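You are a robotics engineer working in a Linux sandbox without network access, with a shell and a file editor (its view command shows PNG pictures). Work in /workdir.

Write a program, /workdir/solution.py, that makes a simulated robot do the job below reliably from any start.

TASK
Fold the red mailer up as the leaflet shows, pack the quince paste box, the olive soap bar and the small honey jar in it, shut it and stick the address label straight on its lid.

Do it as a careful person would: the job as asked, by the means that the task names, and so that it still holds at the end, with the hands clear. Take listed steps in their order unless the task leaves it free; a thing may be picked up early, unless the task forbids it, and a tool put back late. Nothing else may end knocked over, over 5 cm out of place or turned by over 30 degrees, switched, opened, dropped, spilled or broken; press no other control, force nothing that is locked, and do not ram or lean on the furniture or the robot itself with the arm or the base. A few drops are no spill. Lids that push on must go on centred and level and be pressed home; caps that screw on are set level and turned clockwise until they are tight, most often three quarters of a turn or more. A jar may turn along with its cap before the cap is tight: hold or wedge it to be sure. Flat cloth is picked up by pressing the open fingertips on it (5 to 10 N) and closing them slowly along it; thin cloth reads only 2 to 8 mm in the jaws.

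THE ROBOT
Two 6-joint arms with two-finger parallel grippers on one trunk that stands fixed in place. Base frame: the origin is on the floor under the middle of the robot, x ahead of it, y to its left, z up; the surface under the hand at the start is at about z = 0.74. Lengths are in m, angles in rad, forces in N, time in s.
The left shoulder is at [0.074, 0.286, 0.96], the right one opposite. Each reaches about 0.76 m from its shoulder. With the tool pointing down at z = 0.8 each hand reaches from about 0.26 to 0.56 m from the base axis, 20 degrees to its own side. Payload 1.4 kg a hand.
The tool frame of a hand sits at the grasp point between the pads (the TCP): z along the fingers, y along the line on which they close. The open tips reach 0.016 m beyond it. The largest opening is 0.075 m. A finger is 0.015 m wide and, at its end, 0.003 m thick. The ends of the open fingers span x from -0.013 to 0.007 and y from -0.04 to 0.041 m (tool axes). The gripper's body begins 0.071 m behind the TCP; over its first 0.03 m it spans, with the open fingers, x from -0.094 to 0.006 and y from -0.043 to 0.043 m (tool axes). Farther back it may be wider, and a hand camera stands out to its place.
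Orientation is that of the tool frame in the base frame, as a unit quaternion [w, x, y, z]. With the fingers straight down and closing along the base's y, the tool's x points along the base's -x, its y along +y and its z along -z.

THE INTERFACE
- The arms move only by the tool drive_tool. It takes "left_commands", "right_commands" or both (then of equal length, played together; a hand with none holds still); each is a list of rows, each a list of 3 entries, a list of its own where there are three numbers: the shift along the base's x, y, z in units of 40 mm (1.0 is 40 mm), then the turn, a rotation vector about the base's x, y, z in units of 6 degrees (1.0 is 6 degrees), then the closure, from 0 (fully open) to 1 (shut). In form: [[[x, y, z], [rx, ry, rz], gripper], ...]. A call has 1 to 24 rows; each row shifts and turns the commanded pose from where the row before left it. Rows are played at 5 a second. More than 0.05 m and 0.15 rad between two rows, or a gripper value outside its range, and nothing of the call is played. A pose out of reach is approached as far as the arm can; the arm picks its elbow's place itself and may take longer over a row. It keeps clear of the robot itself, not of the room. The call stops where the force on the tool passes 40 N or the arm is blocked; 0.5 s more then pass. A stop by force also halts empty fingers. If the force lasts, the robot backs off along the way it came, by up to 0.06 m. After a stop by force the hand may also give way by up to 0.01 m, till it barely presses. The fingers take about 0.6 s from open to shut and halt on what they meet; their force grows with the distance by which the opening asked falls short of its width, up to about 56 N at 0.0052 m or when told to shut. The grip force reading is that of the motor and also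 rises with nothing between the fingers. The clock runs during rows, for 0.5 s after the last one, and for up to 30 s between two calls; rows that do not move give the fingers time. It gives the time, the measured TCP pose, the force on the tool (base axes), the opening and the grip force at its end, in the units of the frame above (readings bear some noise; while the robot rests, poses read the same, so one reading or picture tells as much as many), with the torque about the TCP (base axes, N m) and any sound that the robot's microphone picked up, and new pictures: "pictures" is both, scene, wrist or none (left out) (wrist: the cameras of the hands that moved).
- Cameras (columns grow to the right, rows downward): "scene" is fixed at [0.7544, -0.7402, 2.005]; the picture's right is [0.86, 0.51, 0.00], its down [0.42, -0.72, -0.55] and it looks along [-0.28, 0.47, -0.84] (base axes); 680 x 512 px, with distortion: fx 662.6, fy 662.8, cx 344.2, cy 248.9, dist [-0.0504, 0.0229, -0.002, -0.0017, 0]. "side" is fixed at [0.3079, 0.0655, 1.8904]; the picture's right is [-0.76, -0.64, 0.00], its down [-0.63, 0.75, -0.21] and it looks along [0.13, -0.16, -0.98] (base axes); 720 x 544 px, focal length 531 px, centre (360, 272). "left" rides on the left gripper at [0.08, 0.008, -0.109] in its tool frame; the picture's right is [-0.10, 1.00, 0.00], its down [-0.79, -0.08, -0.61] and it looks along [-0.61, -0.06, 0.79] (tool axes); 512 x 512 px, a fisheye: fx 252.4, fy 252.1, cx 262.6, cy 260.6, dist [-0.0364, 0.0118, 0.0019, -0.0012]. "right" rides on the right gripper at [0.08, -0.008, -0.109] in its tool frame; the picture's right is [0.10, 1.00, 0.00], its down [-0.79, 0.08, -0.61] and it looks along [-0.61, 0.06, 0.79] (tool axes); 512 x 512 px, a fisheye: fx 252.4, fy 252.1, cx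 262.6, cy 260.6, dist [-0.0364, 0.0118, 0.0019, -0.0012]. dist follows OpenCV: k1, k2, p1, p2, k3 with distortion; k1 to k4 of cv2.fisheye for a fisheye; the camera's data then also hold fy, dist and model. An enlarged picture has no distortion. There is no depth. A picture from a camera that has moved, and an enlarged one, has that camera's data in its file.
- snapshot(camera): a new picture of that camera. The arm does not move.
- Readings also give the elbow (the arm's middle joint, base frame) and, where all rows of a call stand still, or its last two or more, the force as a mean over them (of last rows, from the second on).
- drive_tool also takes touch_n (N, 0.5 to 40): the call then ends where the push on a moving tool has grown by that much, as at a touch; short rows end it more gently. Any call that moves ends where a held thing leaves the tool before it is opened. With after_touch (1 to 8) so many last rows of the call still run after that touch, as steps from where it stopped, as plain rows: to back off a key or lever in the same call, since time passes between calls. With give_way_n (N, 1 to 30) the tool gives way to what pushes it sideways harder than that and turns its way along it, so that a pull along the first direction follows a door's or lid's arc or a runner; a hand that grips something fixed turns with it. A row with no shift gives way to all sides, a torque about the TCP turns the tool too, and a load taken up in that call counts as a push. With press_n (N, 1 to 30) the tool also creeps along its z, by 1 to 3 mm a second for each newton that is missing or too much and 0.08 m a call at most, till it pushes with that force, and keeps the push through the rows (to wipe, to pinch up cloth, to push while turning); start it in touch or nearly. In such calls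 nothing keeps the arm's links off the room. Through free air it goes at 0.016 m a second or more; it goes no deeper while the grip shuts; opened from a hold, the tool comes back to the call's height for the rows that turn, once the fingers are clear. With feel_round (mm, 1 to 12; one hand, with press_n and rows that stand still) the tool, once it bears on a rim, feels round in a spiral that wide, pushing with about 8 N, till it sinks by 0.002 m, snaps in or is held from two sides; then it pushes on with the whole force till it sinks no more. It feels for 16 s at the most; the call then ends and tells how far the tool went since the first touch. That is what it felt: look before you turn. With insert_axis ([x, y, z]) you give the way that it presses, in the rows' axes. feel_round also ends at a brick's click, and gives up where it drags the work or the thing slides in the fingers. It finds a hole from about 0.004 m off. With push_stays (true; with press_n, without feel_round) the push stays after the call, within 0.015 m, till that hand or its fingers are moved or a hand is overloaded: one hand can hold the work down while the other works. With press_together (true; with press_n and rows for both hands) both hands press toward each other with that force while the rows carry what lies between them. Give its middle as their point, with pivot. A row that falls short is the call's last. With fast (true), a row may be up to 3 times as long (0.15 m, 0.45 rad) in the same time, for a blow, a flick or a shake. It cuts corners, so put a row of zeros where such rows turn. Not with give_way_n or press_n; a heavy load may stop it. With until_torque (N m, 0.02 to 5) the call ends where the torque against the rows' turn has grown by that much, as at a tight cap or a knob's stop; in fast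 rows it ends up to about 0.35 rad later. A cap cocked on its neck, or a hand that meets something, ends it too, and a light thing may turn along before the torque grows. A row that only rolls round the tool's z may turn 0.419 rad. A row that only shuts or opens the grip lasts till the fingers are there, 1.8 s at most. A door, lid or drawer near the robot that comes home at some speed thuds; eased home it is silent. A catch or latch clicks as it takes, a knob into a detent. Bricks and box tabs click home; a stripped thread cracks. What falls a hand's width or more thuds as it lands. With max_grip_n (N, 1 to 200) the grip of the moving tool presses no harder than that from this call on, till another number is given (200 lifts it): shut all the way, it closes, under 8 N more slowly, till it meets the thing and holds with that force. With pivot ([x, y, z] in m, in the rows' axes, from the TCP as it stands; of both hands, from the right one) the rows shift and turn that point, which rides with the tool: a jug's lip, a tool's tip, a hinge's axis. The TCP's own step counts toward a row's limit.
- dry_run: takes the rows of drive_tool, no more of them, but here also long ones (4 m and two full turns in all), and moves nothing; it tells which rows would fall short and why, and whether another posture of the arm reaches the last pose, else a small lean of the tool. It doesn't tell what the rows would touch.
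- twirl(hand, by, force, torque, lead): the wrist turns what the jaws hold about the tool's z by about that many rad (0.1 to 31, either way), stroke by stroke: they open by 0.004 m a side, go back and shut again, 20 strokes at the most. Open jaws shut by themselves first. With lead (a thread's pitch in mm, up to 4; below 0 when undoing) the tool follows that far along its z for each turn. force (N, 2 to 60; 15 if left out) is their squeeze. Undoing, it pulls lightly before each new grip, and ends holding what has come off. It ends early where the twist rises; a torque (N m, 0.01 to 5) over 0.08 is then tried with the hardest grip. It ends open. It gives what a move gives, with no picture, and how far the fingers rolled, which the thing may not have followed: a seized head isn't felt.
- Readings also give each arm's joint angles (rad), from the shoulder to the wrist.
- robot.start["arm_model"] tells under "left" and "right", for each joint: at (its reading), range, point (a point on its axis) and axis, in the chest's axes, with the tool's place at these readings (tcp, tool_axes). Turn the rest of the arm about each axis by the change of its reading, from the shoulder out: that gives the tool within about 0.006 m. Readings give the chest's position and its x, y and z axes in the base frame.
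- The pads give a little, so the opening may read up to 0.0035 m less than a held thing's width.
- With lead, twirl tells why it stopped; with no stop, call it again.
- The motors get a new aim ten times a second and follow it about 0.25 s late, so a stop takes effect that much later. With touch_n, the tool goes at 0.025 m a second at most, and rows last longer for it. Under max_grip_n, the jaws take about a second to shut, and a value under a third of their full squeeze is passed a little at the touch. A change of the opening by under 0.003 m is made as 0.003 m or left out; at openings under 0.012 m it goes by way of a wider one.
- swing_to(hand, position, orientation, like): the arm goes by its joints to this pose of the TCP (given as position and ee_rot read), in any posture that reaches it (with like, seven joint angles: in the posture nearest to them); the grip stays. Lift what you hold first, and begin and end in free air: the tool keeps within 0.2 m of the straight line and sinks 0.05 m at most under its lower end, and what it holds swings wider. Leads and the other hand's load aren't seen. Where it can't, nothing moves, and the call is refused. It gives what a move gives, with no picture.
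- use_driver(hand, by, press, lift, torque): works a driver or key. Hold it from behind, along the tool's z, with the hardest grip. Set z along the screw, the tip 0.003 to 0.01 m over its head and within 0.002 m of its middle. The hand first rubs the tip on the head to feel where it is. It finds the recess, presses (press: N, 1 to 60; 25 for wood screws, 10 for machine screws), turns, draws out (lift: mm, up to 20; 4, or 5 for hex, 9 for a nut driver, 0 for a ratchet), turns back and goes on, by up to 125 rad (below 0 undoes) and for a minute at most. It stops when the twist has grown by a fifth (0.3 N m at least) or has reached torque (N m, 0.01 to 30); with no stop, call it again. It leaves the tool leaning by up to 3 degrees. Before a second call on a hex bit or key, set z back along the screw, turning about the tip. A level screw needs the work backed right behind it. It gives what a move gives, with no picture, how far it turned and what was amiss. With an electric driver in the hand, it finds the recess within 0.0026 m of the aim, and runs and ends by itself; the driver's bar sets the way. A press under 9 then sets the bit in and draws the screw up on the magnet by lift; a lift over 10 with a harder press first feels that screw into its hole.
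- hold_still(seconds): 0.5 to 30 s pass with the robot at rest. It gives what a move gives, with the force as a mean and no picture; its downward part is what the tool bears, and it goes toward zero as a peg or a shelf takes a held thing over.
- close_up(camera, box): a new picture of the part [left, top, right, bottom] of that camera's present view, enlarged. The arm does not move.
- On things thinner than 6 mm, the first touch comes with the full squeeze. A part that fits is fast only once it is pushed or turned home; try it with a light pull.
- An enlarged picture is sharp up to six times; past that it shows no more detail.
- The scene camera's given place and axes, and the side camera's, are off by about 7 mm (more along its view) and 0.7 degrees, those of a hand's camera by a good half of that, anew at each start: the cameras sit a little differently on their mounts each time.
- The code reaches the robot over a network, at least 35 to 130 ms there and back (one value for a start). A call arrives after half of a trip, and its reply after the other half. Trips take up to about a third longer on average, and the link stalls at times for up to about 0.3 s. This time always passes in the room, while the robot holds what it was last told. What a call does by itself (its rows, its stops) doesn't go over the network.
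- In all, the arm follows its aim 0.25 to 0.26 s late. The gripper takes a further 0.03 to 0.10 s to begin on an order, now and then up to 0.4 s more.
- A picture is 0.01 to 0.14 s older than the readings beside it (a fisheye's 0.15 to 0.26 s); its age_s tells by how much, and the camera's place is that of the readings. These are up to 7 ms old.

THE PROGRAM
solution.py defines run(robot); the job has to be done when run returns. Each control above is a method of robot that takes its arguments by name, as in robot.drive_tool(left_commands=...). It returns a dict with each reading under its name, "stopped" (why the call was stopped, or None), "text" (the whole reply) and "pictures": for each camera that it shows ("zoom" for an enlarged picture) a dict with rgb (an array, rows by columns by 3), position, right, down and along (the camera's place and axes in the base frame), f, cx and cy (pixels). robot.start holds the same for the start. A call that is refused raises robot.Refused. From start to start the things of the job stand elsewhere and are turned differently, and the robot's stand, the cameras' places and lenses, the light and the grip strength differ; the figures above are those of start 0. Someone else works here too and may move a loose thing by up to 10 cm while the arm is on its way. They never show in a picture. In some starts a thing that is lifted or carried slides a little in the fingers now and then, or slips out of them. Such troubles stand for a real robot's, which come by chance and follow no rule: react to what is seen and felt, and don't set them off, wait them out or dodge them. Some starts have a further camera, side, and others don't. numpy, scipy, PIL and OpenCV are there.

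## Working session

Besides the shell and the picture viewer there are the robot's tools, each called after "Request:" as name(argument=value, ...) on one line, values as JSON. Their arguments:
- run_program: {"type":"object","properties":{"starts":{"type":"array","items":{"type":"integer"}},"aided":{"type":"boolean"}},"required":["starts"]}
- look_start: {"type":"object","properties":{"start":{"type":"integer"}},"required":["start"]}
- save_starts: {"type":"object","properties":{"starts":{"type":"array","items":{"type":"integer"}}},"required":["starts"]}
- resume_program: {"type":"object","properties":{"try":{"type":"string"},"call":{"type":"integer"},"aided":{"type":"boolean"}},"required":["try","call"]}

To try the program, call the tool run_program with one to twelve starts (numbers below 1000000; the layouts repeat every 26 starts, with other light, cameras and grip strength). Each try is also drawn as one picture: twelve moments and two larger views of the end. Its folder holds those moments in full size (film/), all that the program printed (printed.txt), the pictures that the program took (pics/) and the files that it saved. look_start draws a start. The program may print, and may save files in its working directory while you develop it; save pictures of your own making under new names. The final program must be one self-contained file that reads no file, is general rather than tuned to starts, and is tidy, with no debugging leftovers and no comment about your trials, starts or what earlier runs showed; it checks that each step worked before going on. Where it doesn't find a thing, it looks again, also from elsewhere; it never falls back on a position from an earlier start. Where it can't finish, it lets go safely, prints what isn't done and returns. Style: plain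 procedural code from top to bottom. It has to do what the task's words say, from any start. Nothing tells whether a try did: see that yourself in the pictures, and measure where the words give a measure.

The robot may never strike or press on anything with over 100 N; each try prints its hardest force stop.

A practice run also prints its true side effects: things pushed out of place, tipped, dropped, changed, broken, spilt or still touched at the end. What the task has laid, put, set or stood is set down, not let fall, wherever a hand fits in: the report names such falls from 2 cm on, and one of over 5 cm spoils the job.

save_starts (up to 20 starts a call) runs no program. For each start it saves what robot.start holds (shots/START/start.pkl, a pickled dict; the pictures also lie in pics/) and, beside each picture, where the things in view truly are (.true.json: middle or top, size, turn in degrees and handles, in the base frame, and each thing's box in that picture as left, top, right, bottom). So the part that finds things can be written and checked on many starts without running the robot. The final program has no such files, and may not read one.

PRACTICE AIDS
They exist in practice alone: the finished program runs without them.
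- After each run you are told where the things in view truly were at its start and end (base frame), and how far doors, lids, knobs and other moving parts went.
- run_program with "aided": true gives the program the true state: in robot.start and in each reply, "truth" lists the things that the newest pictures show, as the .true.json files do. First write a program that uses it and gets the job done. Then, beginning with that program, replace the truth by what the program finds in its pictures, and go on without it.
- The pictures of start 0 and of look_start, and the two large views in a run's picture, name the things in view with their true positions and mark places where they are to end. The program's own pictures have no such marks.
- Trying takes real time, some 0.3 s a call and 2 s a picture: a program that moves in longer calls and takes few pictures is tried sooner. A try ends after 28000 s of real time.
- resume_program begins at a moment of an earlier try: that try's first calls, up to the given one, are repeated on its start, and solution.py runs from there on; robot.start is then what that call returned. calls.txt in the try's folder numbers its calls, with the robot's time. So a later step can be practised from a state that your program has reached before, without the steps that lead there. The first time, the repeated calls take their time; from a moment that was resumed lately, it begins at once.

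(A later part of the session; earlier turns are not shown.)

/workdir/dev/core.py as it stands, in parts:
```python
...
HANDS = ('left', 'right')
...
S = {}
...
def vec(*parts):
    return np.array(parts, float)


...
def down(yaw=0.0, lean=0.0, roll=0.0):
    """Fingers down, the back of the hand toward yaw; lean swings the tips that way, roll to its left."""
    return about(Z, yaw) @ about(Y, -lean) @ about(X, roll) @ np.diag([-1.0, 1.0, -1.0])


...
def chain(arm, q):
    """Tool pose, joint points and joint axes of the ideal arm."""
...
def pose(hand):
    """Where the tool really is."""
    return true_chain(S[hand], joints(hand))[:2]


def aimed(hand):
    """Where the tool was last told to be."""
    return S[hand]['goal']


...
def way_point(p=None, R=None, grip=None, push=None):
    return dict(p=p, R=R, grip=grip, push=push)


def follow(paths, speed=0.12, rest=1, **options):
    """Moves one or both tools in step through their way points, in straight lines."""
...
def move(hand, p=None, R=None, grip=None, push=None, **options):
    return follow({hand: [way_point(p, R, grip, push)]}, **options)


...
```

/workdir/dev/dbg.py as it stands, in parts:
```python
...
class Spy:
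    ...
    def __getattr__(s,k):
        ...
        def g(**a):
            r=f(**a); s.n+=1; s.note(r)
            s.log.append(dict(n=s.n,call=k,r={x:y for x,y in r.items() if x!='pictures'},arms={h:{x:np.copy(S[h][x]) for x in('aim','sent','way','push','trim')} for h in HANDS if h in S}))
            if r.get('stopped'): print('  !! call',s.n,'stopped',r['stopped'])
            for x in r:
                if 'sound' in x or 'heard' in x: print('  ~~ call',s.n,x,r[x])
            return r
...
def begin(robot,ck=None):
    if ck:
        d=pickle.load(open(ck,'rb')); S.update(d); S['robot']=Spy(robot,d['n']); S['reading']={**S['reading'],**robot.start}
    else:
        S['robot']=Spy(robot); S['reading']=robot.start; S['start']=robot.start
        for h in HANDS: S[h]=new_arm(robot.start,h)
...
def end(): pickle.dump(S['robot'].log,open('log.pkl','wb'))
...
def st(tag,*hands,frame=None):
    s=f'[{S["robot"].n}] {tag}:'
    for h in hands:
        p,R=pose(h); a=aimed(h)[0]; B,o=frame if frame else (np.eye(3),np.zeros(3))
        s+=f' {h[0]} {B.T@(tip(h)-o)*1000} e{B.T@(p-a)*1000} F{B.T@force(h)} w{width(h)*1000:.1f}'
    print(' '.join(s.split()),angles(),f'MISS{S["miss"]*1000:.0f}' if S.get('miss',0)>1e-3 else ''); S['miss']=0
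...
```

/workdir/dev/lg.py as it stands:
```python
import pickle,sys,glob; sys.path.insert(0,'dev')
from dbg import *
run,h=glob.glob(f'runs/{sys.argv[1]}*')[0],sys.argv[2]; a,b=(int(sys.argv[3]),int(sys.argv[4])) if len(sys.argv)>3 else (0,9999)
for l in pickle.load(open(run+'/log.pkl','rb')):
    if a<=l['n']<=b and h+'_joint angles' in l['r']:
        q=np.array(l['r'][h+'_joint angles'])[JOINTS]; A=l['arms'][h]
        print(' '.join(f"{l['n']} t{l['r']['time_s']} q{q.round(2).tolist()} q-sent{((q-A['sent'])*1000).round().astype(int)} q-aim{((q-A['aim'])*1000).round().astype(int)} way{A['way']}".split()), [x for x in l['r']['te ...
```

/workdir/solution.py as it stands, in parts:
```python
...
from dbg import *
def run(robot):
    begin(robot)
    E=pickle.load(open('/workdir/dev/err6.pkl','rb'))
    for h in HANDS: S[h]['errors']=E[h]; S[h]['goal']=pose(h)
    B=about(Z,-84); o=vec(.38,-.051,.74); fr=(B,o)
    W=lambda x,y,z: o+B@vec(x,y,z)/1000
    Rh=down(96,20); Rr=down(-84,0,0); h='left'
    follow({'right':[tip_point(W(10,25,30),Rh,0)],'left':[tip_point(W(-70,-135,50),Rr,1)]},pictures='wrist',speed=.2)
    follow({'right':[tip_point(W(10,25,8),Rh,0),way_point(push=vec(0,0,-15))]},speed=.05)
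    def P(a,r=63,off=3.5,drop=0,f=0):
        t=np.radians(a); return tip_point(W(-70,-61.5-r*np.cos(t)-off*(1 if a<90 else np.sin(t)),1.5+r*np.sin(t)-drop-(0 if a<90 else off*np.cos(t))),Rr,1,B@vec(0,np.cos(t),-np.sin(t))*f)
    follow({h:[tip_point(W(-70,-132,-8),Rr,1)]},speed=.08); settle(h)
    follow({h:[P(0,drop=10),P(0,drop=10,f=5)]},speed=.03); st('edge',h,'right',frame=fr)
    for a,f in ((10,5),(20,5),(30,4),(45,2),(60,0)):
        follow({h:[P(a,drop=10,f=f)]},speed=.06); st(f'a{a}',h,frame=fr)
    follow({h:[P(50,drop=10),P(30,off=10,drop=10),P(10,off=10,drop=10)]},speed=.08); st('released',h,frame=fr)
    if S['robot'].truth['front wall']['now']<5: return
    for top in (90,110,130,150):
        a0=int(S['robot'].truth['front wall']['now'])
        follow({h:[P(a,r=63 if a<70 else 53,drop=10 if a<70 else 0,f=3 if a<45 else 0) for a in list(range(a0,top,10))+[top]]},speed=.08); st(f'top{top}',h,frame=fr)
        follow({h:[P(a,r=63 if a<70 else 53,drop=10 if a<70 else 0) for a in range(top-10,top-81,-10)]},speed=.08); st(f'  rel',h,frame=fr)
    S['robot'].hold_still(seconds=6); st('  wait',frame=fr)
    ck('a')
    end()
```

View /workdir/runs/010_start6/film.png

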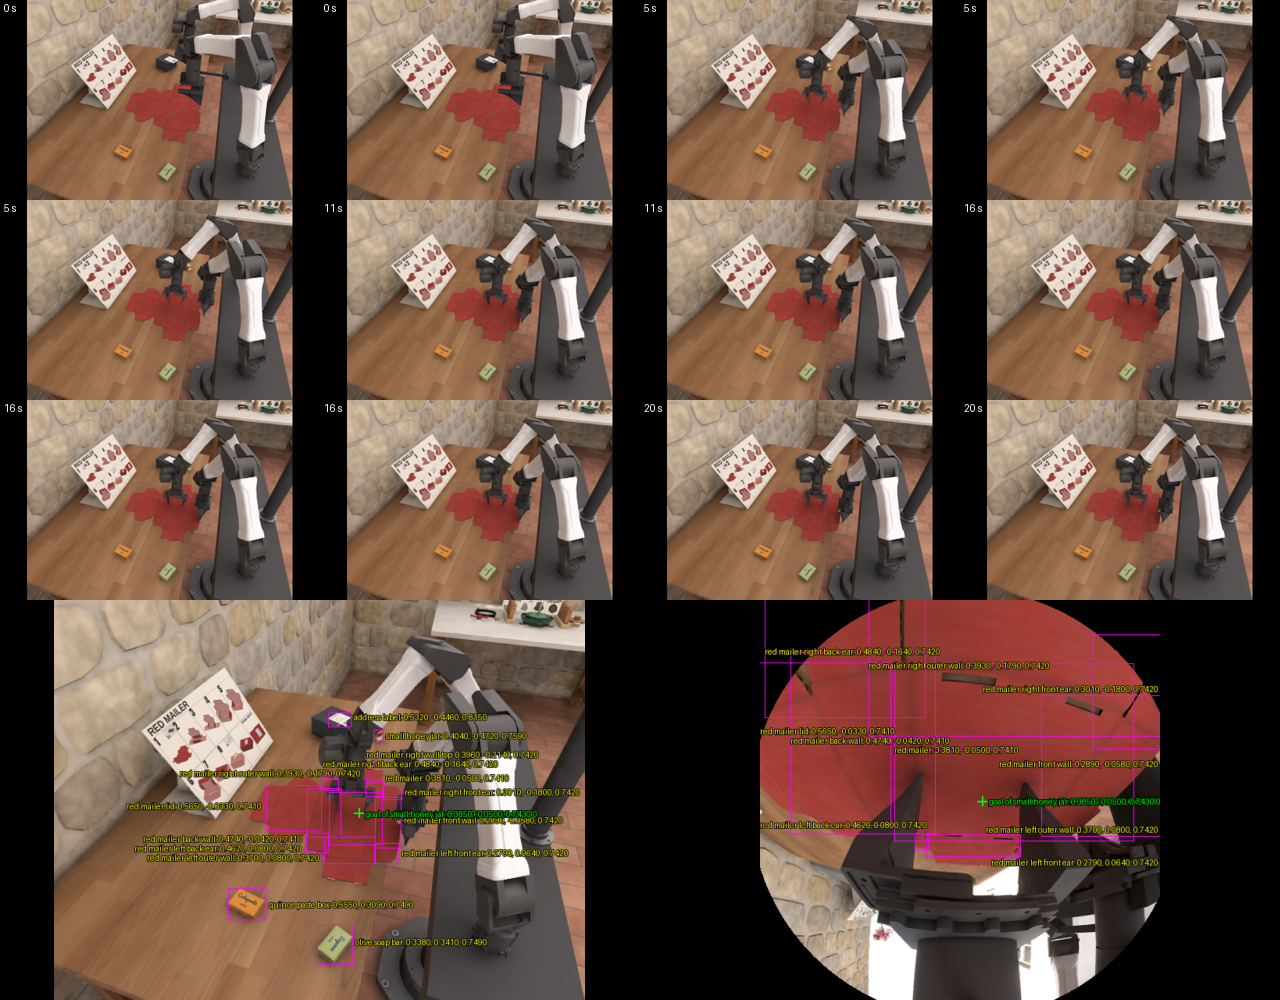

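```bash
cd /workdir; cat >> dev/dbg.py <<'EOF'
def main(f):
    def run(robot):
        try: f(robot)
        finally: end()
    return run
def setup6(robot):
    begin(robot); E=pickle.load(open('/workdir/dev/err6.pkl','rb'))
    for h in HANDS: S[h]['errors']=E[h]; S[h]['goal']=pose(h)
EOF
python3 - <<'EOF'
s=open('solution.py').read()
s=s.replace("def run(robot):","@main\ndef run(robot):").replace("    if S['robot'].truth['front wall']['now']<5: return\n","    follow({h:[P(10,off=30,drop=-50)]},speed=.08); st('free',h,frame=fr);follow({h:[P(10,off=30,drop=-30)]},speed=.08); st('free',h,frame=fr)\n    if S['robot'].truth['front wall']['now']<5: return\n")
open('solution.py','w').write(s)
EOF
```

```text
(no output)
```

Request:
run_program(starts=[6], aided=true)

```text
start 6: the program ran to its end; ended at 22 s after 15 calls; force stops 0; side effects: fp box is still touched; picture: runs/011_start6/film.png
truly, at the start (base frame, m): red mailer middle [0.38, -0.051, 0.741], turned -84.0 degrees; quince paste box middle [0.555, 0.309, 0.749], turned 170.0 degrees; red mailer inside top [0.384, -0.051, 0.743], turned -84.0 degrees; olive soap bar middle [0.338, 0.341, 0.749], turned 68.0 degrees; small honey jar middle [0.404, -0.472, 0.759], turned -104.0 degrees; address label middle [0.532, -0.446, 0.815], turned -114.0 degrees; red mailer left front ear middle [0.276, 0.062, 0.741], turned to -0.0 degrees (shut 90.0, open 0.0); red mailer right inner wall middle [0.4, -0.249, 0.741], turned to 0.0 degrees (shut 90.0, open 0.0); red mailer right wall top middle [0.397, -0.215, 0.741], turned to 0.0 degrees (shut 90.0, open 0.0); red mailer right outer wall middle [0.393, -0.18, 0.741], turned to 0.0 degrees (shut 90.0, open 0.0); red mailer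 right front ear middle [0.301, -0.182, 0.741], turned to -0.0 degrees (shut 90.0, open 0.0); red mailer left outer wall middle [0.367, 0.078, 0.741], turned to 0.0 degrees (shut 90.0, open 0.0); red mailer left wall top middle [0.363, 0.113, 0.741], turned to 0.0 degrees (shut 90.0, open 0.0); red mailer left inner wall middle [0.36, 0.147, 0.741], turned to 0.0 degrees (shut 90.0, open 0.0); red mailer front wall middle [0.288, -0.06, 0.741], turned to 0.0 degrees (shut 90.0, open 0.0); red mailer right back ear middle [0.484, -0.163, 0.741], turned to 0.0 degrees (shut 90.0, open 0.0)
truly, at the end (base frame, m): red mailer middle [0.381, -0.05, 0.741], turned -85.0 degrees; quince paste box middle [0.555, 0.309, 0.749], turned 170.0 degrees; red mailer inside top [0.385, -0.05, 0.743], turned -85.0 degrees; olive soap bar middle [0.338, 0.341, 0.749], turned 68.0 degrees; small honey jar middle [0.404, -0.472, 0.759], turned -104.0 degrees; address label middle [0.532, -0.446, 0.815], turned -114.0 degrees; red mailer back wall middle [0.474, -0.042, 0.741], turned to 0.0 degrees (shut 90.0, open 0.0); red mailer left front ear middle [0.279, 0.064, 0.742], turned to -0.0 degrees (shut 90.0, open 0.0); red mailer front wall middle [0.289, -0.058, 0.742], turned to 0.1 degrees (shut 90.0, open 0.0); red mailer right outer wall middle [0.393, -0.179, 0.742], turned to 0.0 degrees (shut 90.0, open 0.0); red mailer right back ear middle [0.484, -0.164, 0.742], turned to 0.0 degrees (shut 90.0, open 0.0); red mailer right wall top middle [0.396, -0.214, 0.742], turned to -0.0 degrees (shut 90.0, open 0.0); red mailer left outer wall middle [0.37, 0.079, 0.742], turned to 0.0 degrees (shut 90.0, open 0.0); red mailer right front ear middle [0.301, -0.18, 0.742], turned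 to -0.0 degrees (shut 90.0, open 0.0); red mailer left back ear middle [0.462, 0.08, 0.742], turned to 0.0 degrees (shut 90.0, open 0.0); red mailer lid middle [0.565, -0.033, 0.741], turned to -0.0 degrees (shut 90.0, open 0.0)
truly, parts that move: red mailer left front ear turns from 90 (shut) to 0 (open) degrees: -0 at the start, -0 to -0 on the way, -0 at the end; red mailer right inner wall turns from 90 (shut) to 0 (open) degrees: 0 at the start, 0 to 0 on the way, 0 at the end; red mailer right wall top turns from 90 (shut) to 0 (open) degrees: 0 at the start, 0 to 0 on the way, -0 at the end; red mailer right outer wall turns from 90 (shut) to 0 (open) degrees: 0 at the start, 0 to 0 on the way, 0 at the end; red mailer right front ear turns from 90 (shut) to 0 (open) degrees: -0 at the start, -0 to -0 on the way, -0 at the end; red mailer left outer wall turns from 90 (shut) to 0 (open) degrees: 0 at the start, 0 to 0 on the way, 0 at the end; red mailer left wall top turns from 90 (shut) to 0 (open) degrees: 0 at the start, 0 to 0 on the way, -0 at the end; red mailer left inner wall turns from 90 (shut) to 0 (open) degrees: 0 at the start, 0 to 0 on the way, 0 at the end
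[7] edge: l [ -72. -125.3 -7. ] e[-1.9 2.7 1.5] F[-7.2 -8.6 0.9] w0.0 r [12.8 21.1 4.8] e[ 2.6 -3.7 -3.1] F[ 1.7 -2.1 17.7] w74.9 F=1 box[381, -51, 742] y-84 t0 
[8] a10: l [ -71.7 -124. -4.1] e[-1.6 3.1 -6.5] F[ 0.3 -4.1 -6. ] w0.0 F=3 box[381, -50, 742] y-84 t0 
[9] a20: l [ -72.8 -122.6 2.5] e[ -2.6 1.7 -10.5] F[-0.3 -3.5 -6.7] w0.0 F=9 box[381, -50, 742] y-85 t0 
[10] a30: l [ -72.6 -115.5 15.6] e[-2.5 4. -7.4] F[ 1.6 -2.5 -4.6] w0.0  box[381, -50, 741] y-85 t0 
[11] a45: l [ -68.9 -102.8 32. ] e[ 1. 6.4 -4.1] F[ 0.2 -1.6 -4.2] w0.0  box[381, -50, 741] y-85 t0 
[12] a60: l [ -68.6 -100.7 36.6] e[ 1.4 -4.3 -9.4] F[-0.3 -1.4 -3.4] w0.0  box[381, -50, 741] y-85 t0 
[13] released: l [ -70.9 -138.8 -7.5] e[ -0.9 -5.3 -10. ] F[-0.3 1.1 3.1] w0.0  box[381, -50, 741] y-85 t0 
[14] free: l [ -67.6 -158.2 52.9] e[ 2.4 -4.8 -9.5] F[ 0.4 1.8 -3.9] w0.0  box[381, -50, 741] y-85 t0 
[15] free: l [ -69.2 -159.9 43.1] e[ 0.8 -6.5 0.7] F[-0.8 -0. 2.8] w0.0  box[381, -50, 741] y-85 t0
```

```bash
cd /workdir; python3 dev/lg.py 011 left 2 15
```

```text
2 t7.1 q[1.12, 0.58, 1.78, 0.71, 1.59, -0.4] q-sent[ -3 -20 -10 10 -11 14] q-aim[ 3 3 2 -4 5 0] way[ 1. 1. 1. -1. 1. -1.] []
3 t8.7 q[1.12, 0.72, 1.82, 0.54, 1.59, -0.4] q-sent[ 5 -19 -10 17 -11 12] q-aim[ 7 4 2 3 5 -2] way[ 0.3 1. 1. -1. 1. -1. ] []
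4 t9.7 q[1.11, 0.71, 1.82, 0.54, 1.58, -0.4] q-sent[ 8 23 -9 18 14 12] q-aim[ 5 6 3 0 1 -2] way[-1. -1. 1. -1. -1. -1.] []
5 t10.7 q[1.11, 0.71, 1.81, 0.53, 1.57, -0.41] q-sent[ 9 26 17 14 13 10] q-aim[ 1 4 -3 -4 -1 -4] way[-1. -1. -1. -1. -1. -1.] []
6 t11.7 q[1.11, 0.71, 1.82, 0.55, 1.57, -0.4] q-sent[ 7 30 -8 -16 8 -18] q-aim[-2 4 2 -1 -6 -6] way[-1. -1. 1. 1. -1. 1.] []
7 t12.8 q[1.09, 0.71, 1.8, 0.56, 1.58, -0.42] q-sent[ 21 -5 25 37 -63 28] q-aim[-8 -2 -2 9 1 -8] way[-1. 0.4 -0.9 1. -1. -1. ] []
8 t13.8 q[1.09, 0.71, 1.79, 0.57, 1.58, -0.43] q-sent[ 22 44 23 21 -58 26] q-aim[ -7 22 -6 -8 3 -10] way[-1. -1. -1. 1. -1. -1.] []
9 t14.8 q[1.08, 0.7, 1.79, 0.6, 1.58, -0.43] q-sent[ 23 47 28 10 -53 28] q-aim[ -4 29 2 -20 3 -7] way[-1. -1. -1. 1. -1. -1.] []
10 t15.8 q[1.07, 0.67, 1.77, 0.63, 1.58, -0.44] q-sent[ 13 34 27 1 -28 22] q-aim[ -8 19 4 -18 8 -7] way[-1. -1. -1. 1. -1. -1.] []
11 t17.0 q[1.04, 0.64, 1.74, 0.68, 1.59, -0.46] q-sent[ 6 26 21 -24 12 17] q-aim[ -7 10 1 -24 18 -3] way[-1. -1. -1. 1. -0.9 -1. ] []
12 t18.0 q[1.04, 0.64, 1.71, 0.71, 1.59, -0.48] q-sent[ 23 33 43 -58 24 31] q-aim[ 17 12 22 -40 12 17] way[-1. -1. -1. 1. -0.9 -1. ] []
13 t19.8 q[1.14, 0.7, 1.83, 0.53, 1.58, -0.38] q-sent[ 11 -4 4 -20 22 0] q-aim[ 17 19 17 -34 8 15] way[ 1. 1. 1. -1. -1. 1.] []
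14 t21.4 q[1.18, 0.55, 1.8, 0.72, 1.58, -0.33] q-sent[ 12 39 34 -54 22 2] q-aim[ 19 18 13 -36 8 17] way[ 1. -1. -1. 1. -1. 1.] []
15 t22.4 q[1.19, 0.56, 1.82, 0.68, 1.58, -0.33] q-sent[ 15 -28 -7 13 22 5] q-aim[21 -5 5 -1 8 20] way[ 1. 1. 1. -1. -1. 1.] []
```

```bash
cd /workdir; cat > solution.py <<'EOF'
import sys
sys.path.insert(0,'/workdir/dev')
from dbg import *
@main
def run(robot):
    setup6(robot)
    h='right'
    def probe():
        print('      ',S['robot'].dry_run(right_commands=[[[0,0,25],[0,0,0],1]])['text'][:150], chain(S[h],S[h]['sent'])[0]*1000)
    follow({'left':[way_point(vec(.25,.4,.95),down(0),1)],'right':[way_point(vec(.38,-.25,.85),down(0),1)]},speed=.2)
    print(S['robot'].dry_run(right_commands=[[[0,0,25],[0,0,0],1]]))
    for dz,v in ((-20,.08),(20,.08),(-20,.08),(11,.06),(-11,.06),(11,.06),(11,.06),(-60,.08),(60,.08),(-20,.08)):
        move(h,aimed(h)[0]+Z*dz/1000,speed=v); st(f'dz{dz}',h)
    for f in (2,5,0,5,0):
        move(h,push=vec(f,0,0)); st(f'f{f}',h)
    for dz,v in ((-20,.08),(20,.08)):
        move(h,aimed(h)[0]+Z*dz/1000,speed=v); st(f'dz{dz}',h)
    probe()
EOF
sed -i "s/^            r=f(\*\*a); s.n+=1; s.note(r)/            r=f(**a); s.n+=1; s.note(r); r.pop('truth',None)/" dev/dbg.py
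```

```text
(no output)
```

Request:
run_program(starts=[6])

```text
start 6: the program ran to its end; ended at 23 s after 20 calls; force stops 0; side effects: none; picture: runs/012_start6/film.png
truly, at the start (base frame, m): red mailer middle [0.38, -0.051, 0.741], turned -84.0 degrees; quince paste box middle [0.555, 0.309, 0.749], turned 170.0 degrees; red mailer inside top [0.384, -0.051, 0.743], turned -84.0 degrees; olive soap bar middle [0.338, 0.341, 0.749], turned 68.0 degrees; small honey jar middle [0.404, -0.472, 0.759], turned -104.0 degrees; address label middle [0.532, -0.446, 0.815], turned -114.0 degrees; red mailer left front ear middle [0.276, 0.062, 0.741], turned to -0.0 degrees (shut 90.0, open 0.0); red mailer right inner wall middle [0.4, -0.249, 0.741], turned to 0.0 degrees (shut 90.0, open 0.0); red mailer right wall top middle [0.397, -0.215, 0.741], turned to 0.0 degrees (shut 90.0, open 0.0); red mailer right outer wall middle [0.393, -0.18, 0.741], turned to 0.0 degrees (shut 90.0, open 0.0); red mailer right front ear middle [0.301, -0.182, 0.741], turned to -0.0 degrees (shut 90.0, open 0.0); red mailer left outer wall middle [0.367, 0.078, 0.741], turned to 0.0 degrees (shut 90.0, open 0.0); red mailer left wall top middle [0.363, 0.113, 0.741], turned to 0.0 degrees (shut 90.0, open 0.0); red mailer left inner wall middle [0.36, 0.147, 0.741], turned to 0.0 degrees (shut 90.0, open 0.0); red mailer front wall middle [0.288, -0.06, 0.741], turned to 0.0 degrees (shut 90.0, open 0.0); red mailer right back ear middle [0.484, -0.163, 0.741], turned to 0.0 degrees (shut 90.0, open 0.0)
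truly, at the end (base frame, m): red mailer middle [0.38, -0.051, 0.741], turned -84.0 degrees; quince paste box middle [0.555, 0.309, 0.749], turned 170.0 degrees; red mailer inside top [0.384, -0.051, 0.743], turned -84.0 degrees; olive soap bar middle [0.338, 0.341, 0.749], turned 68.0 degrees; small honey jar middle [0.404, -0.472, 0.759], turned -104.0 degrees; address label middle [0.532, -0.446, 0.815], turned -114.0 degrees; red mailer right inner wall middle [0.4, -0.249, 0.741], turned to 0.0 degrees (shut 90.0, open 0.0); red mailer right wall top middle [0.397, -0.215, 0.741], turned to 0.0 degrees (shut 90.0, open 0.0); red mailer right outer wall middle [0.393, -0.18, 0.741], turned to 0.0 degrees (shut 90.0, open 0.0); red mailer right front ear middle [0.301, -0.182, 0.741], turned to -0.0 degrees (shut 90.0, open 0.0); red mailer right back ear middle [0.484, -0.163, 0.741], turned to 0.0 degrees (shut 90.0, open 0.0); red mailer front wall middle [0.288, -0.06, 0.741], turned to 0.0 degrees (shut 90.0, open 0.0); red mailer right lid wing middle [0.576, -0.142, 0.741], turned to 0.0 degrees (shut 90.0, open 0.0); red mailer back wall middle [0.473, -0.041, 0.741], turned to -0.0 degrees (shut 90.0, open 0.0); label feeder middle [0.569, -0.462, 0.777], turned -114.0 degrees; red mailer lid middle [0.563, -0.032, 0.741], turned to -0.0 degrees (shut 90.0, open 0.0)
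truly, parts that move: red mailer left front ear turns from 90 (shut) to 0 (open) degrees: -0 at the start, -0 to -0 on the way, -0 at the end; red mailer right inner wall turns from 90 (shut) to 0 (open) degrees: 0 at the start, 0 to 0 on the way, 0 at the end; red mailer right wall top turns from 90 (shut) to 0 (open) degrees: 0 at the start, 0 to 0 on the way, 0 at the end; red mailer right outer wall turns from 90 (shut) to 0 (open) degrees: 0 at the start, 0 to 0 on the way, 0 at the end; red mailer right front ear turns from 90 (shut) to 0 (open) degrees: -0 at the start, -0 to -0 on the way, -0 at the end; red mailer left outer wall turns from 90 (shut) to 0 (open) degrees: 0 at the start, 0 to 0 on the way, 0 at the end; red mailer left wall top turns from 90 (shut) to 0 (open) degrees: 0 at the start, 0 to 0 on the way, 0 at the end; red mailer left inner wall turns from 90 (shut) to 0 (open) degrees: 0 at the start, 0 to 0 on the way, 0 at the end
{'stopped': None, 'text': 'right hand would fall short: row 1 (row 1: joint 4 at its end (1 is at the shoulder); short by 0.848 m and 0.0 rad; no clear posture reaches the last pose from here)', 'right hand would fall short': 'row 1 (row 1: joint 4 at its end (1 is at the shoulder); short by 0.848 m and 0.0 rad; no clear posture reaches the last pose from here)', 'pictures': {}}
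[3] dz-20: r [ 380.6 -249.7 814.3] e[-1.3 0.3 -1.7] F[ 0. -0.5 2.8] w0.0  
[4] dz20: r [ 382.5 -249.2 836.9] e[0.6 0.8 0.9] F[-0.6 -0.1 -3.2] w0.0  
[5] dz-20: r [ 379.6 -249.9 813.3] e[-2.2 0.1 -2.7] F[0.2 0.5 2.7] w0.0  
[6] dz11: r [ 383.6 -249.8 827.4] e[1.6 0.2 0.4] F[-0.5 0.5 -3.2] w0.0  
[7] dz-11: r [ 380.5 -249.4 814.6] e[-1.4 0.6 -1.4] F[0.9 0.1 2.6] w0.0  
[8] dz11: r [ 382.9 -249.5 827.8] e[0.9 0.4 0.9] F[-0.2 -0.1 -4.5] w0.0  
[9] dz11: r [ 381. -249.7 837.6] e[-0.8 0.3 -0.3] F[ 1.8 0.6 -3.2] w0.0  
[10] dz-60: r [ 379.2 -249.7 775.8] e[-2.7 0.3 -2.2] F[ 1.5 -1.5 2.7] w0.0  
[11] dz60: r [ 381.9 -249.6 837.1] e[ 0. 0.3 -0.8] F[-0.2 0.3 -4. ] w0.0  
[12] dz-20: r [ 379.6 -249.5 815.2] e[-2.3 0.5 -2.8] F[-0.4 -0.5 2.8] w0.0  
[13] f2: r [ 390.1 -248. 813.5] e[ 7.6 1.9 -4.5] F[-3. 0.4 1.7] w0.0  
[14] f5: r [ 408.7 -245.7 812.2] e[25.3 4.1 -6.1] F[-4.9 -0.6 0.1] w0.0  
[15] f0: r [ 386.6 -248.5 814. ] e[ 4.3 1.4 -4. ] F[-1. -0.5 1.9] w0.0  
[16] f5: r [ 408.6 -246.4 811.7] e[25.2 3.3 -6.5] F[-4.1 -0.3 0.9] w0.0  
[17] f0: r [ 386.2 -249.3 814.1] e[ 4. 0.6 -3.9] F[0.3 0.1 2. ] w0.0  
[18] dz-20: r [ 379. -249.9 796.3] e[-2.8 0.1 -1.7] F[0.4 0.2 2.5] w0.0  
[19] dz20: r [ 382.6 -249.8 819.3] e[0.6 0.2 1.3] F[ 0.3 0.6 -3. ] w0.0  
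       right hand would fall short: row 1 (row 1: joint 4 at its end (1 is at the shoulder); short by 0.845 m and 0.0 rad; no clear posture reaches the last  [ 382.3 -247.3  847.2]
```

```bash
cd /workdir; python3 - <<'EOF'
import pickle
std=('position','ee_rot','ft_force','torque','gripper_width','grasp_force','joint angles','elbow','mean force')
for l in pickle.load(open('runs/011_start6/log.pkl','rb')):
    print(l['n'],[x for x in l['r']['text'].split('\n') if not x.startswith(('time','chest')) and not any(x.split(':')[0].endswith(s) for s in std) and 'allow a turn' not in x])
EOF
```

```text
1 []
2 []
3 []
4 []
5 []
6 []
7 []
8 []
9 []
10 []
11 []
12 ['left hand out of reach, approached as far as the arm can: row 2 (row 2: the arm would meet the other arm; short by 0.007 m and 0.017 rad)']
13 []
14 []
15 ["left hand out of reach, approached as far as the arm can: row 2 (row 2: the arm would meet the robot's body; short by 0.01 m and 0.0 rad)"]
```

```bash
cd /workdir; ls; ls dev runs; cat dev/core.py
```

```text
dev
geo.py
ov.py
pics
runs
shots
solution.py
start0
dev:
__pycache__
cal6.pkl
core.py
dbg.py
err6.pkl
kin.py
lg.py
mont.py
rb.py
rect.py
t1.py
t2.py
t3.py
t4.py
t5.py
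t6.py
t7.py
vis.py

runs:
002_start0
003_start0
004_start6
005_start6
006_start6
007_start6
008_start6
009_start6
010_start6
011_start6
012_start6
import cv2
import numpy as np
from scipy.ndimage import map_coordinates
from scipy.optimize import least_squares
from scipy.spatial.transform import Rotation

HANDS = ('left', 'right')
TABLE = 0.74
X, Y, Z = np.eye(3)
S = {}


class Trouble(Exception):
    """The job cannot go on."""


# ---------------------------------------------------------------- geometry

def vec(*parts):
    return np.array(parts, float)


def unit(v):
    return np.asarray(v, float) / np.linalg.norm(v)


def cross(a, b):
    return np.stack([a[..., 1] * b[..., 2] - a[..., 2] * b[..., 1],
                     a[..., 2] * b[..., 0] - a[..., 0] * b[..., 2],
                     a[..., 0] * b[..., 1] - a[..., 1] * b[..., 0]], -1)


def turn(v):
    """Rotation matrix of a rotation vector."""
    return cv2.Rodrigues(np.asarray(v, float))[0]


def turn_of(R):
    return Rotation.from_matrix(R).as_rotvec()


def about(axis, degrees):
    return turn(np.asarray(axis, float) * np.radians(degrees))


def nearest_rotation(M):
    u, _, vt = np.linalg.svd(M)
    return u @ vt


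def wrap(degrees, period=360.0):
    return (degrees + period / 2) % period - period / 2


def tool_axes(along, closing):
    """Tool orientation with the fingers along one direction, closing along another."""
    z = unit(along)
    y = unit(closing - z * (z @ closing))
    return np.column_stack([cross(y, z), y, z])


def down(yaw=0.0, lean=0.0, roll=0.0):
    """Fingers down, the back of the hand toward yaw; lean swings the tips that way, roll to its left."""
    return about(Z, yaw) @ about(Y, -lean) @ about(X, roll) @ np.diag([-1.0, 1.0, -1.0])


# ---------------------------------------------------------------- arm model

JOINTS = [0, 1, 3, 4, 5, 6]
STIFFNESS = vec(80, 80, 80, 10, 10, 10)
BACKLASH = vec(3.6, 1.6, 1.1, 3.9, 4.0, 4.0) * 1e-3
SAG = vec(0, 0.5, 0, 8.0, 8.0, 0) * 1e-3
LAG_UP = vec(6.5, 23, 12.5, 18, 16, 15) * 1e-3
LAG_DOWN = vec(3.5, 20.5, 21, 14, 15, 14) * 1e-3


def new_arm(start, hand):
    model, chest = start['arm_model'][hand], np.array(start['chest position'])
    axes = np.array(model['axis'])[JOINTS]
    low, high = np.array(model['range'])[JOINTS].T
    arm = dict(hand=hand, at=np.array(model['at'])[JOINTS], low=low, high=high,
               points=np.array(model['point'])[JOINTS] + chest,
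               axes=axes / np.linalg.norm(axes, axis=1)[:, None],
               tcp=np.array(model['tcp']) + chest, R=nearest_rotation(np.array(model['tool_axes']).T),
               errors=np.zeros(18), way=np.zeros(6), trim=np.zeros(6), grip=0.0, push=np.zeros(3),
               lag_up=LAG_UP.copy(), lag_down=LAG_DOWN.copy())
    arm['aim'] = np.array(start[hand + '_joint angles'])[JOINTS]
    arm['sent'] = arm['aim'].copy()
    arm['goal'] = chain(arm, arm['aim'])[:2]
    return arm


def chain(arm, q):
    """Tool pose, joint points and joint axes of the ideal arm."""
    R, t = np.eye(3), np.zeros(3)
    points, axes = np.empty((6, 3)), np.empty((6, 3))
    for i in range(6):
        points[i], axes[i] = R @ arm['points'][i] + t, R @ arm['axes'][i]
        R = R @ turn(arm['axes'][i] * (q[i] - arm['at'][i]))
        t = points[i] - R @ arm['points'][i]
    return R @ arm['tcp'] + t, R @ arm['R'], points, axes


def true_chain(arm, q, way=None, errors=None):
    """The same for the real arm, with its joint offsets, backlash, sag and mounting error."""
    errors = arm['errors'] if errors is None else errors
    way = arm['way'] if way is None else way
    p, R, points, axes = chain(arm, q)
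    weight = (axes * cross(p + R @ vec(-0.044, 0, -0.1) - points, -9.0 * Z)).sum(1)
    p, R, points, axes = chain(arm, q + errors[:6] - BACKLASH * way + SAG * weight)
    B, foot = turn(errors[6:9]), arm['points'][0]
    shift = foot + errors[9:12] - B @ foot
    return B @ p + shift, B @ R, points @ B.T + shift, axes @ B.T


def solve_joints(arm, p, R, seed=None):
    """Joint readings at which the real tool has this pose, and by how far it is missed."""
    q = (arm['aim'] if seed is None else seed).copy()
    for _ in range(30):
        at, axes_now, points, axes = true_chain(arm, q)
        miss = np.r_[p - at, 0.1 * turn_of(R @ axes_now.T)]
        if np.linalg.norm(miss) < 1e-4:
            break
        J = np.vstack([cross(axes, at - points).T, 0.1 * axes.T])
        free = np.ones(6, bool)
        for _ in range(2):
            step = free * (J.T @ np.linalg.solve((J * free) @ J.T + 2e-5 * np.eye(6), miss))
            free &= ~(((q <= arm['low'] + 0.0301) & (step < 0)) | ((q >= arm['high'] - 0.0301) & (step > 0)))
        moved = np.clip(q + step * min(1.0, 0.4 / (np.abs(step).max() + 1e-9)), arm['low'] + 0.03, arm['high'] - 0.03)
        if np.abs(moved - q).max() < 1e-4:
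            break
        q = moved
    return q, np.linalg.norm(miss)


def joints(hand):
    return np.array(S['reading'][hand + '_joint angles'])[JOINTS]


def pose(hand):
    """Where the tool really is."""
    return true_chain(S[hand], joints(hand))[:2]


def aimed(hand):
    """Where the tool was last told to be."""
    return S[hand]['goal']


def width(hand):
    return S['reading'][hand + '_gripper_width']


def force(hand):
    return np.array(S['reading'].get(hand + '_mean force', S['reading'][hand + '_ft_force']))


# ---------------------------------------------------------------- moving

def order(arm, goal, push):
    """Motor order that brings the tool to a pose against the joints' friction and adds a push there."""
    q, miss = solve_joints(arm, *goal)
    S['miss'] = max(S.get('miss', 0), miss)
    way = np.clip(arm['way'] + (q - arm['aim']) / 0.004, -1, 1)
    arm['trim'] = arm['trim'] * np.exp(-np.abs(q - arm['aim']) / 0.1 - np.abs(way - arm['way']))
    q = q + BACKLASH * (way - arm['way'])
    arm.update(aim=q, way=way, goal=goal, push=push)
    p, _, points, axes = chain(arm, q)
    lag = arm['way'] * np.where(arm['way'] > 0, arm['lag_up'], arm['lag_down'])
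    wanted = q + lag + arm['trim'] + cross(axes, p - points) @ push / STIFFNESS
    return np.clip(wanted, arm['low'] + 0.002, arm['high'] - 0.002)


def send(orders, grips, **options):
    """Plays joint orders of one or both arms as rows of drive_tool."""
    rows = {hand: [] for hand in orders}
    for i in range(len(next(iter(orders.values())))):
        parts = 1
        for hand in orders:
            p0, R0 = chain(S[hand], S[hand]['sent'])[:2]
            p1, R1 = chain(S[hand], orders[hand][i])[:2]
            size = max(np.linalg.norm(p1 - p0) / 0.046, np.linalg.norm(turn_of(R1 @ R0.T)) / 0.14)
            parts = max(parts, int(np.ceil(size)))
        for hand in orders:
            first = S[hand]['sent']
            p0, R0 = chain(S[hand], first)[:2]
            for k in range(1, parts + 1):
                p1, R1 = chain(S[hand], first + (orders[hand][i] - first) * k / parts)[:2]
                rows[hand].append([((p1 - p0) / 0.04).tolist(), (np.degrees(turn_of(R1 @ R0.T)) / 6).tolist(),
                                   float(grips[hand][i])])
                p0, R0 = p1, R1
            S[hand]['sent'], S[hand]['grip'] = orders[hand][i], grips[hand][i]
    for i in range(0, len(next(iter(rows.values()))), 24):
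        S['reading'] = S['robot'].drive_tool(**{hand + '_commands': rows[hand][i:i + 24] for hand in rows}, **options)
        if S['reading']['stopped']:
            return False
    return True


def way_point(p=None, R=None, grip=None, push=None):
    return dict(p=p, R=R, grip=grip, push=push)


def follow(paths, speed=0.12, rest=1, **options):
    """Moves one or both tools in step through their way points, in straight lines."""
    now = {hand: dict(zip(('p', 'R'), aimed(hand)), grip=S[hand]['grip'], push=S[hand]['push']) for hand in paths}
    orders, grips = {hand: [] for hand in paths}, {hand: [] for hand in paths}
    for i in range(max(len(path) for path in paths.values())):
        goal, count = {}, 1
        for hand, path in paths.items():
            given = path[i] if i < len(path) else {}
            goal[hand] = {**now[hand], **{key: value for key, value in given.items() if value is not None}}
            size = max(np.linalg.norm(goal[hand]['p'] - now[hand]['p']),
                       0.25 * np.linalg.norm(turn_of(goal[hand]['R'] @ now[hand]['R'].T)))
            count = max(count, int(np.ceil(size / (0.2 * speed) - 0.01)))
        for hand in paths:
            a, b = now[hand], goal[hand]
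            twist = turn_of(b['R'] @ a['R'].T)
            for t in np.arange(1, count + 1) / count:
                between = a['p'] + t * (b['p'] - a['p']), turn(t * twist) @ a['R']
                orders[hand].append(order(S[hand], between, a['push'] + t * (b['push'] - a['push'])))
                grips[hand].append(a['grip'] + t * (b['grip'] - a['grip']))
        now = goal
    for hand in paths:
        orders[hand] += orders[hand][-1:] * rest
        grips[hand] += grips[hand][-1:] * rest
    return send(orders, grips, **options)


def move(hand, p=None, R=None, grip=None, push=None, **options):
    return follow({hand: [way_point(p, R, grip, push)]}, **options)


def settle(*hands, within=0.001, tries=3):
    """Takes out what friction has left of the error, in free air."""
    for _ in range(tries):
        orders = {}
        for hand in hands:
            arm = S[hand]
            if np.linalg.norm(pose(hand)[0] - aimed(hand)[0]) < within:
                continue
            error = arm['aim'] - joints(hand)
            back = (np.abs(error) > 0.0025) & (error * arm['way'] < 0)
            arm['trim'] = np.where(back, 0.0, arm['trim'] + error * (error * arm['way'] >= 0))
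            arm['way'] = np.where(back, np.sign(error), arm['way'])
            arm['trim'] -= back * 0.15 * arm['way'] * arm['lag_up']
            arm['aim'] = solve_joints(arm, *arm['goal'])[0]
            orders[hand] = [order(arm, arm['goal'], arm['push'])] * 2
        if not orders:
            return
        send(orders, {hand: [S[hand]['grip']] * 2 for hand in orders})


TIP = vec(-0.002, 0, 0.014)


def tip_point(point, R, grip=None, push=None, finger=0.0):
    """Way point that puts the fingertips, or the one that lies finger along the tool's y, at a point."""
    return way_point(point - R @ (TIP + finger * Y), R, grip, push)


def tip(hand):
    p, R = pose(hand)
    return p + R @ TIP
```

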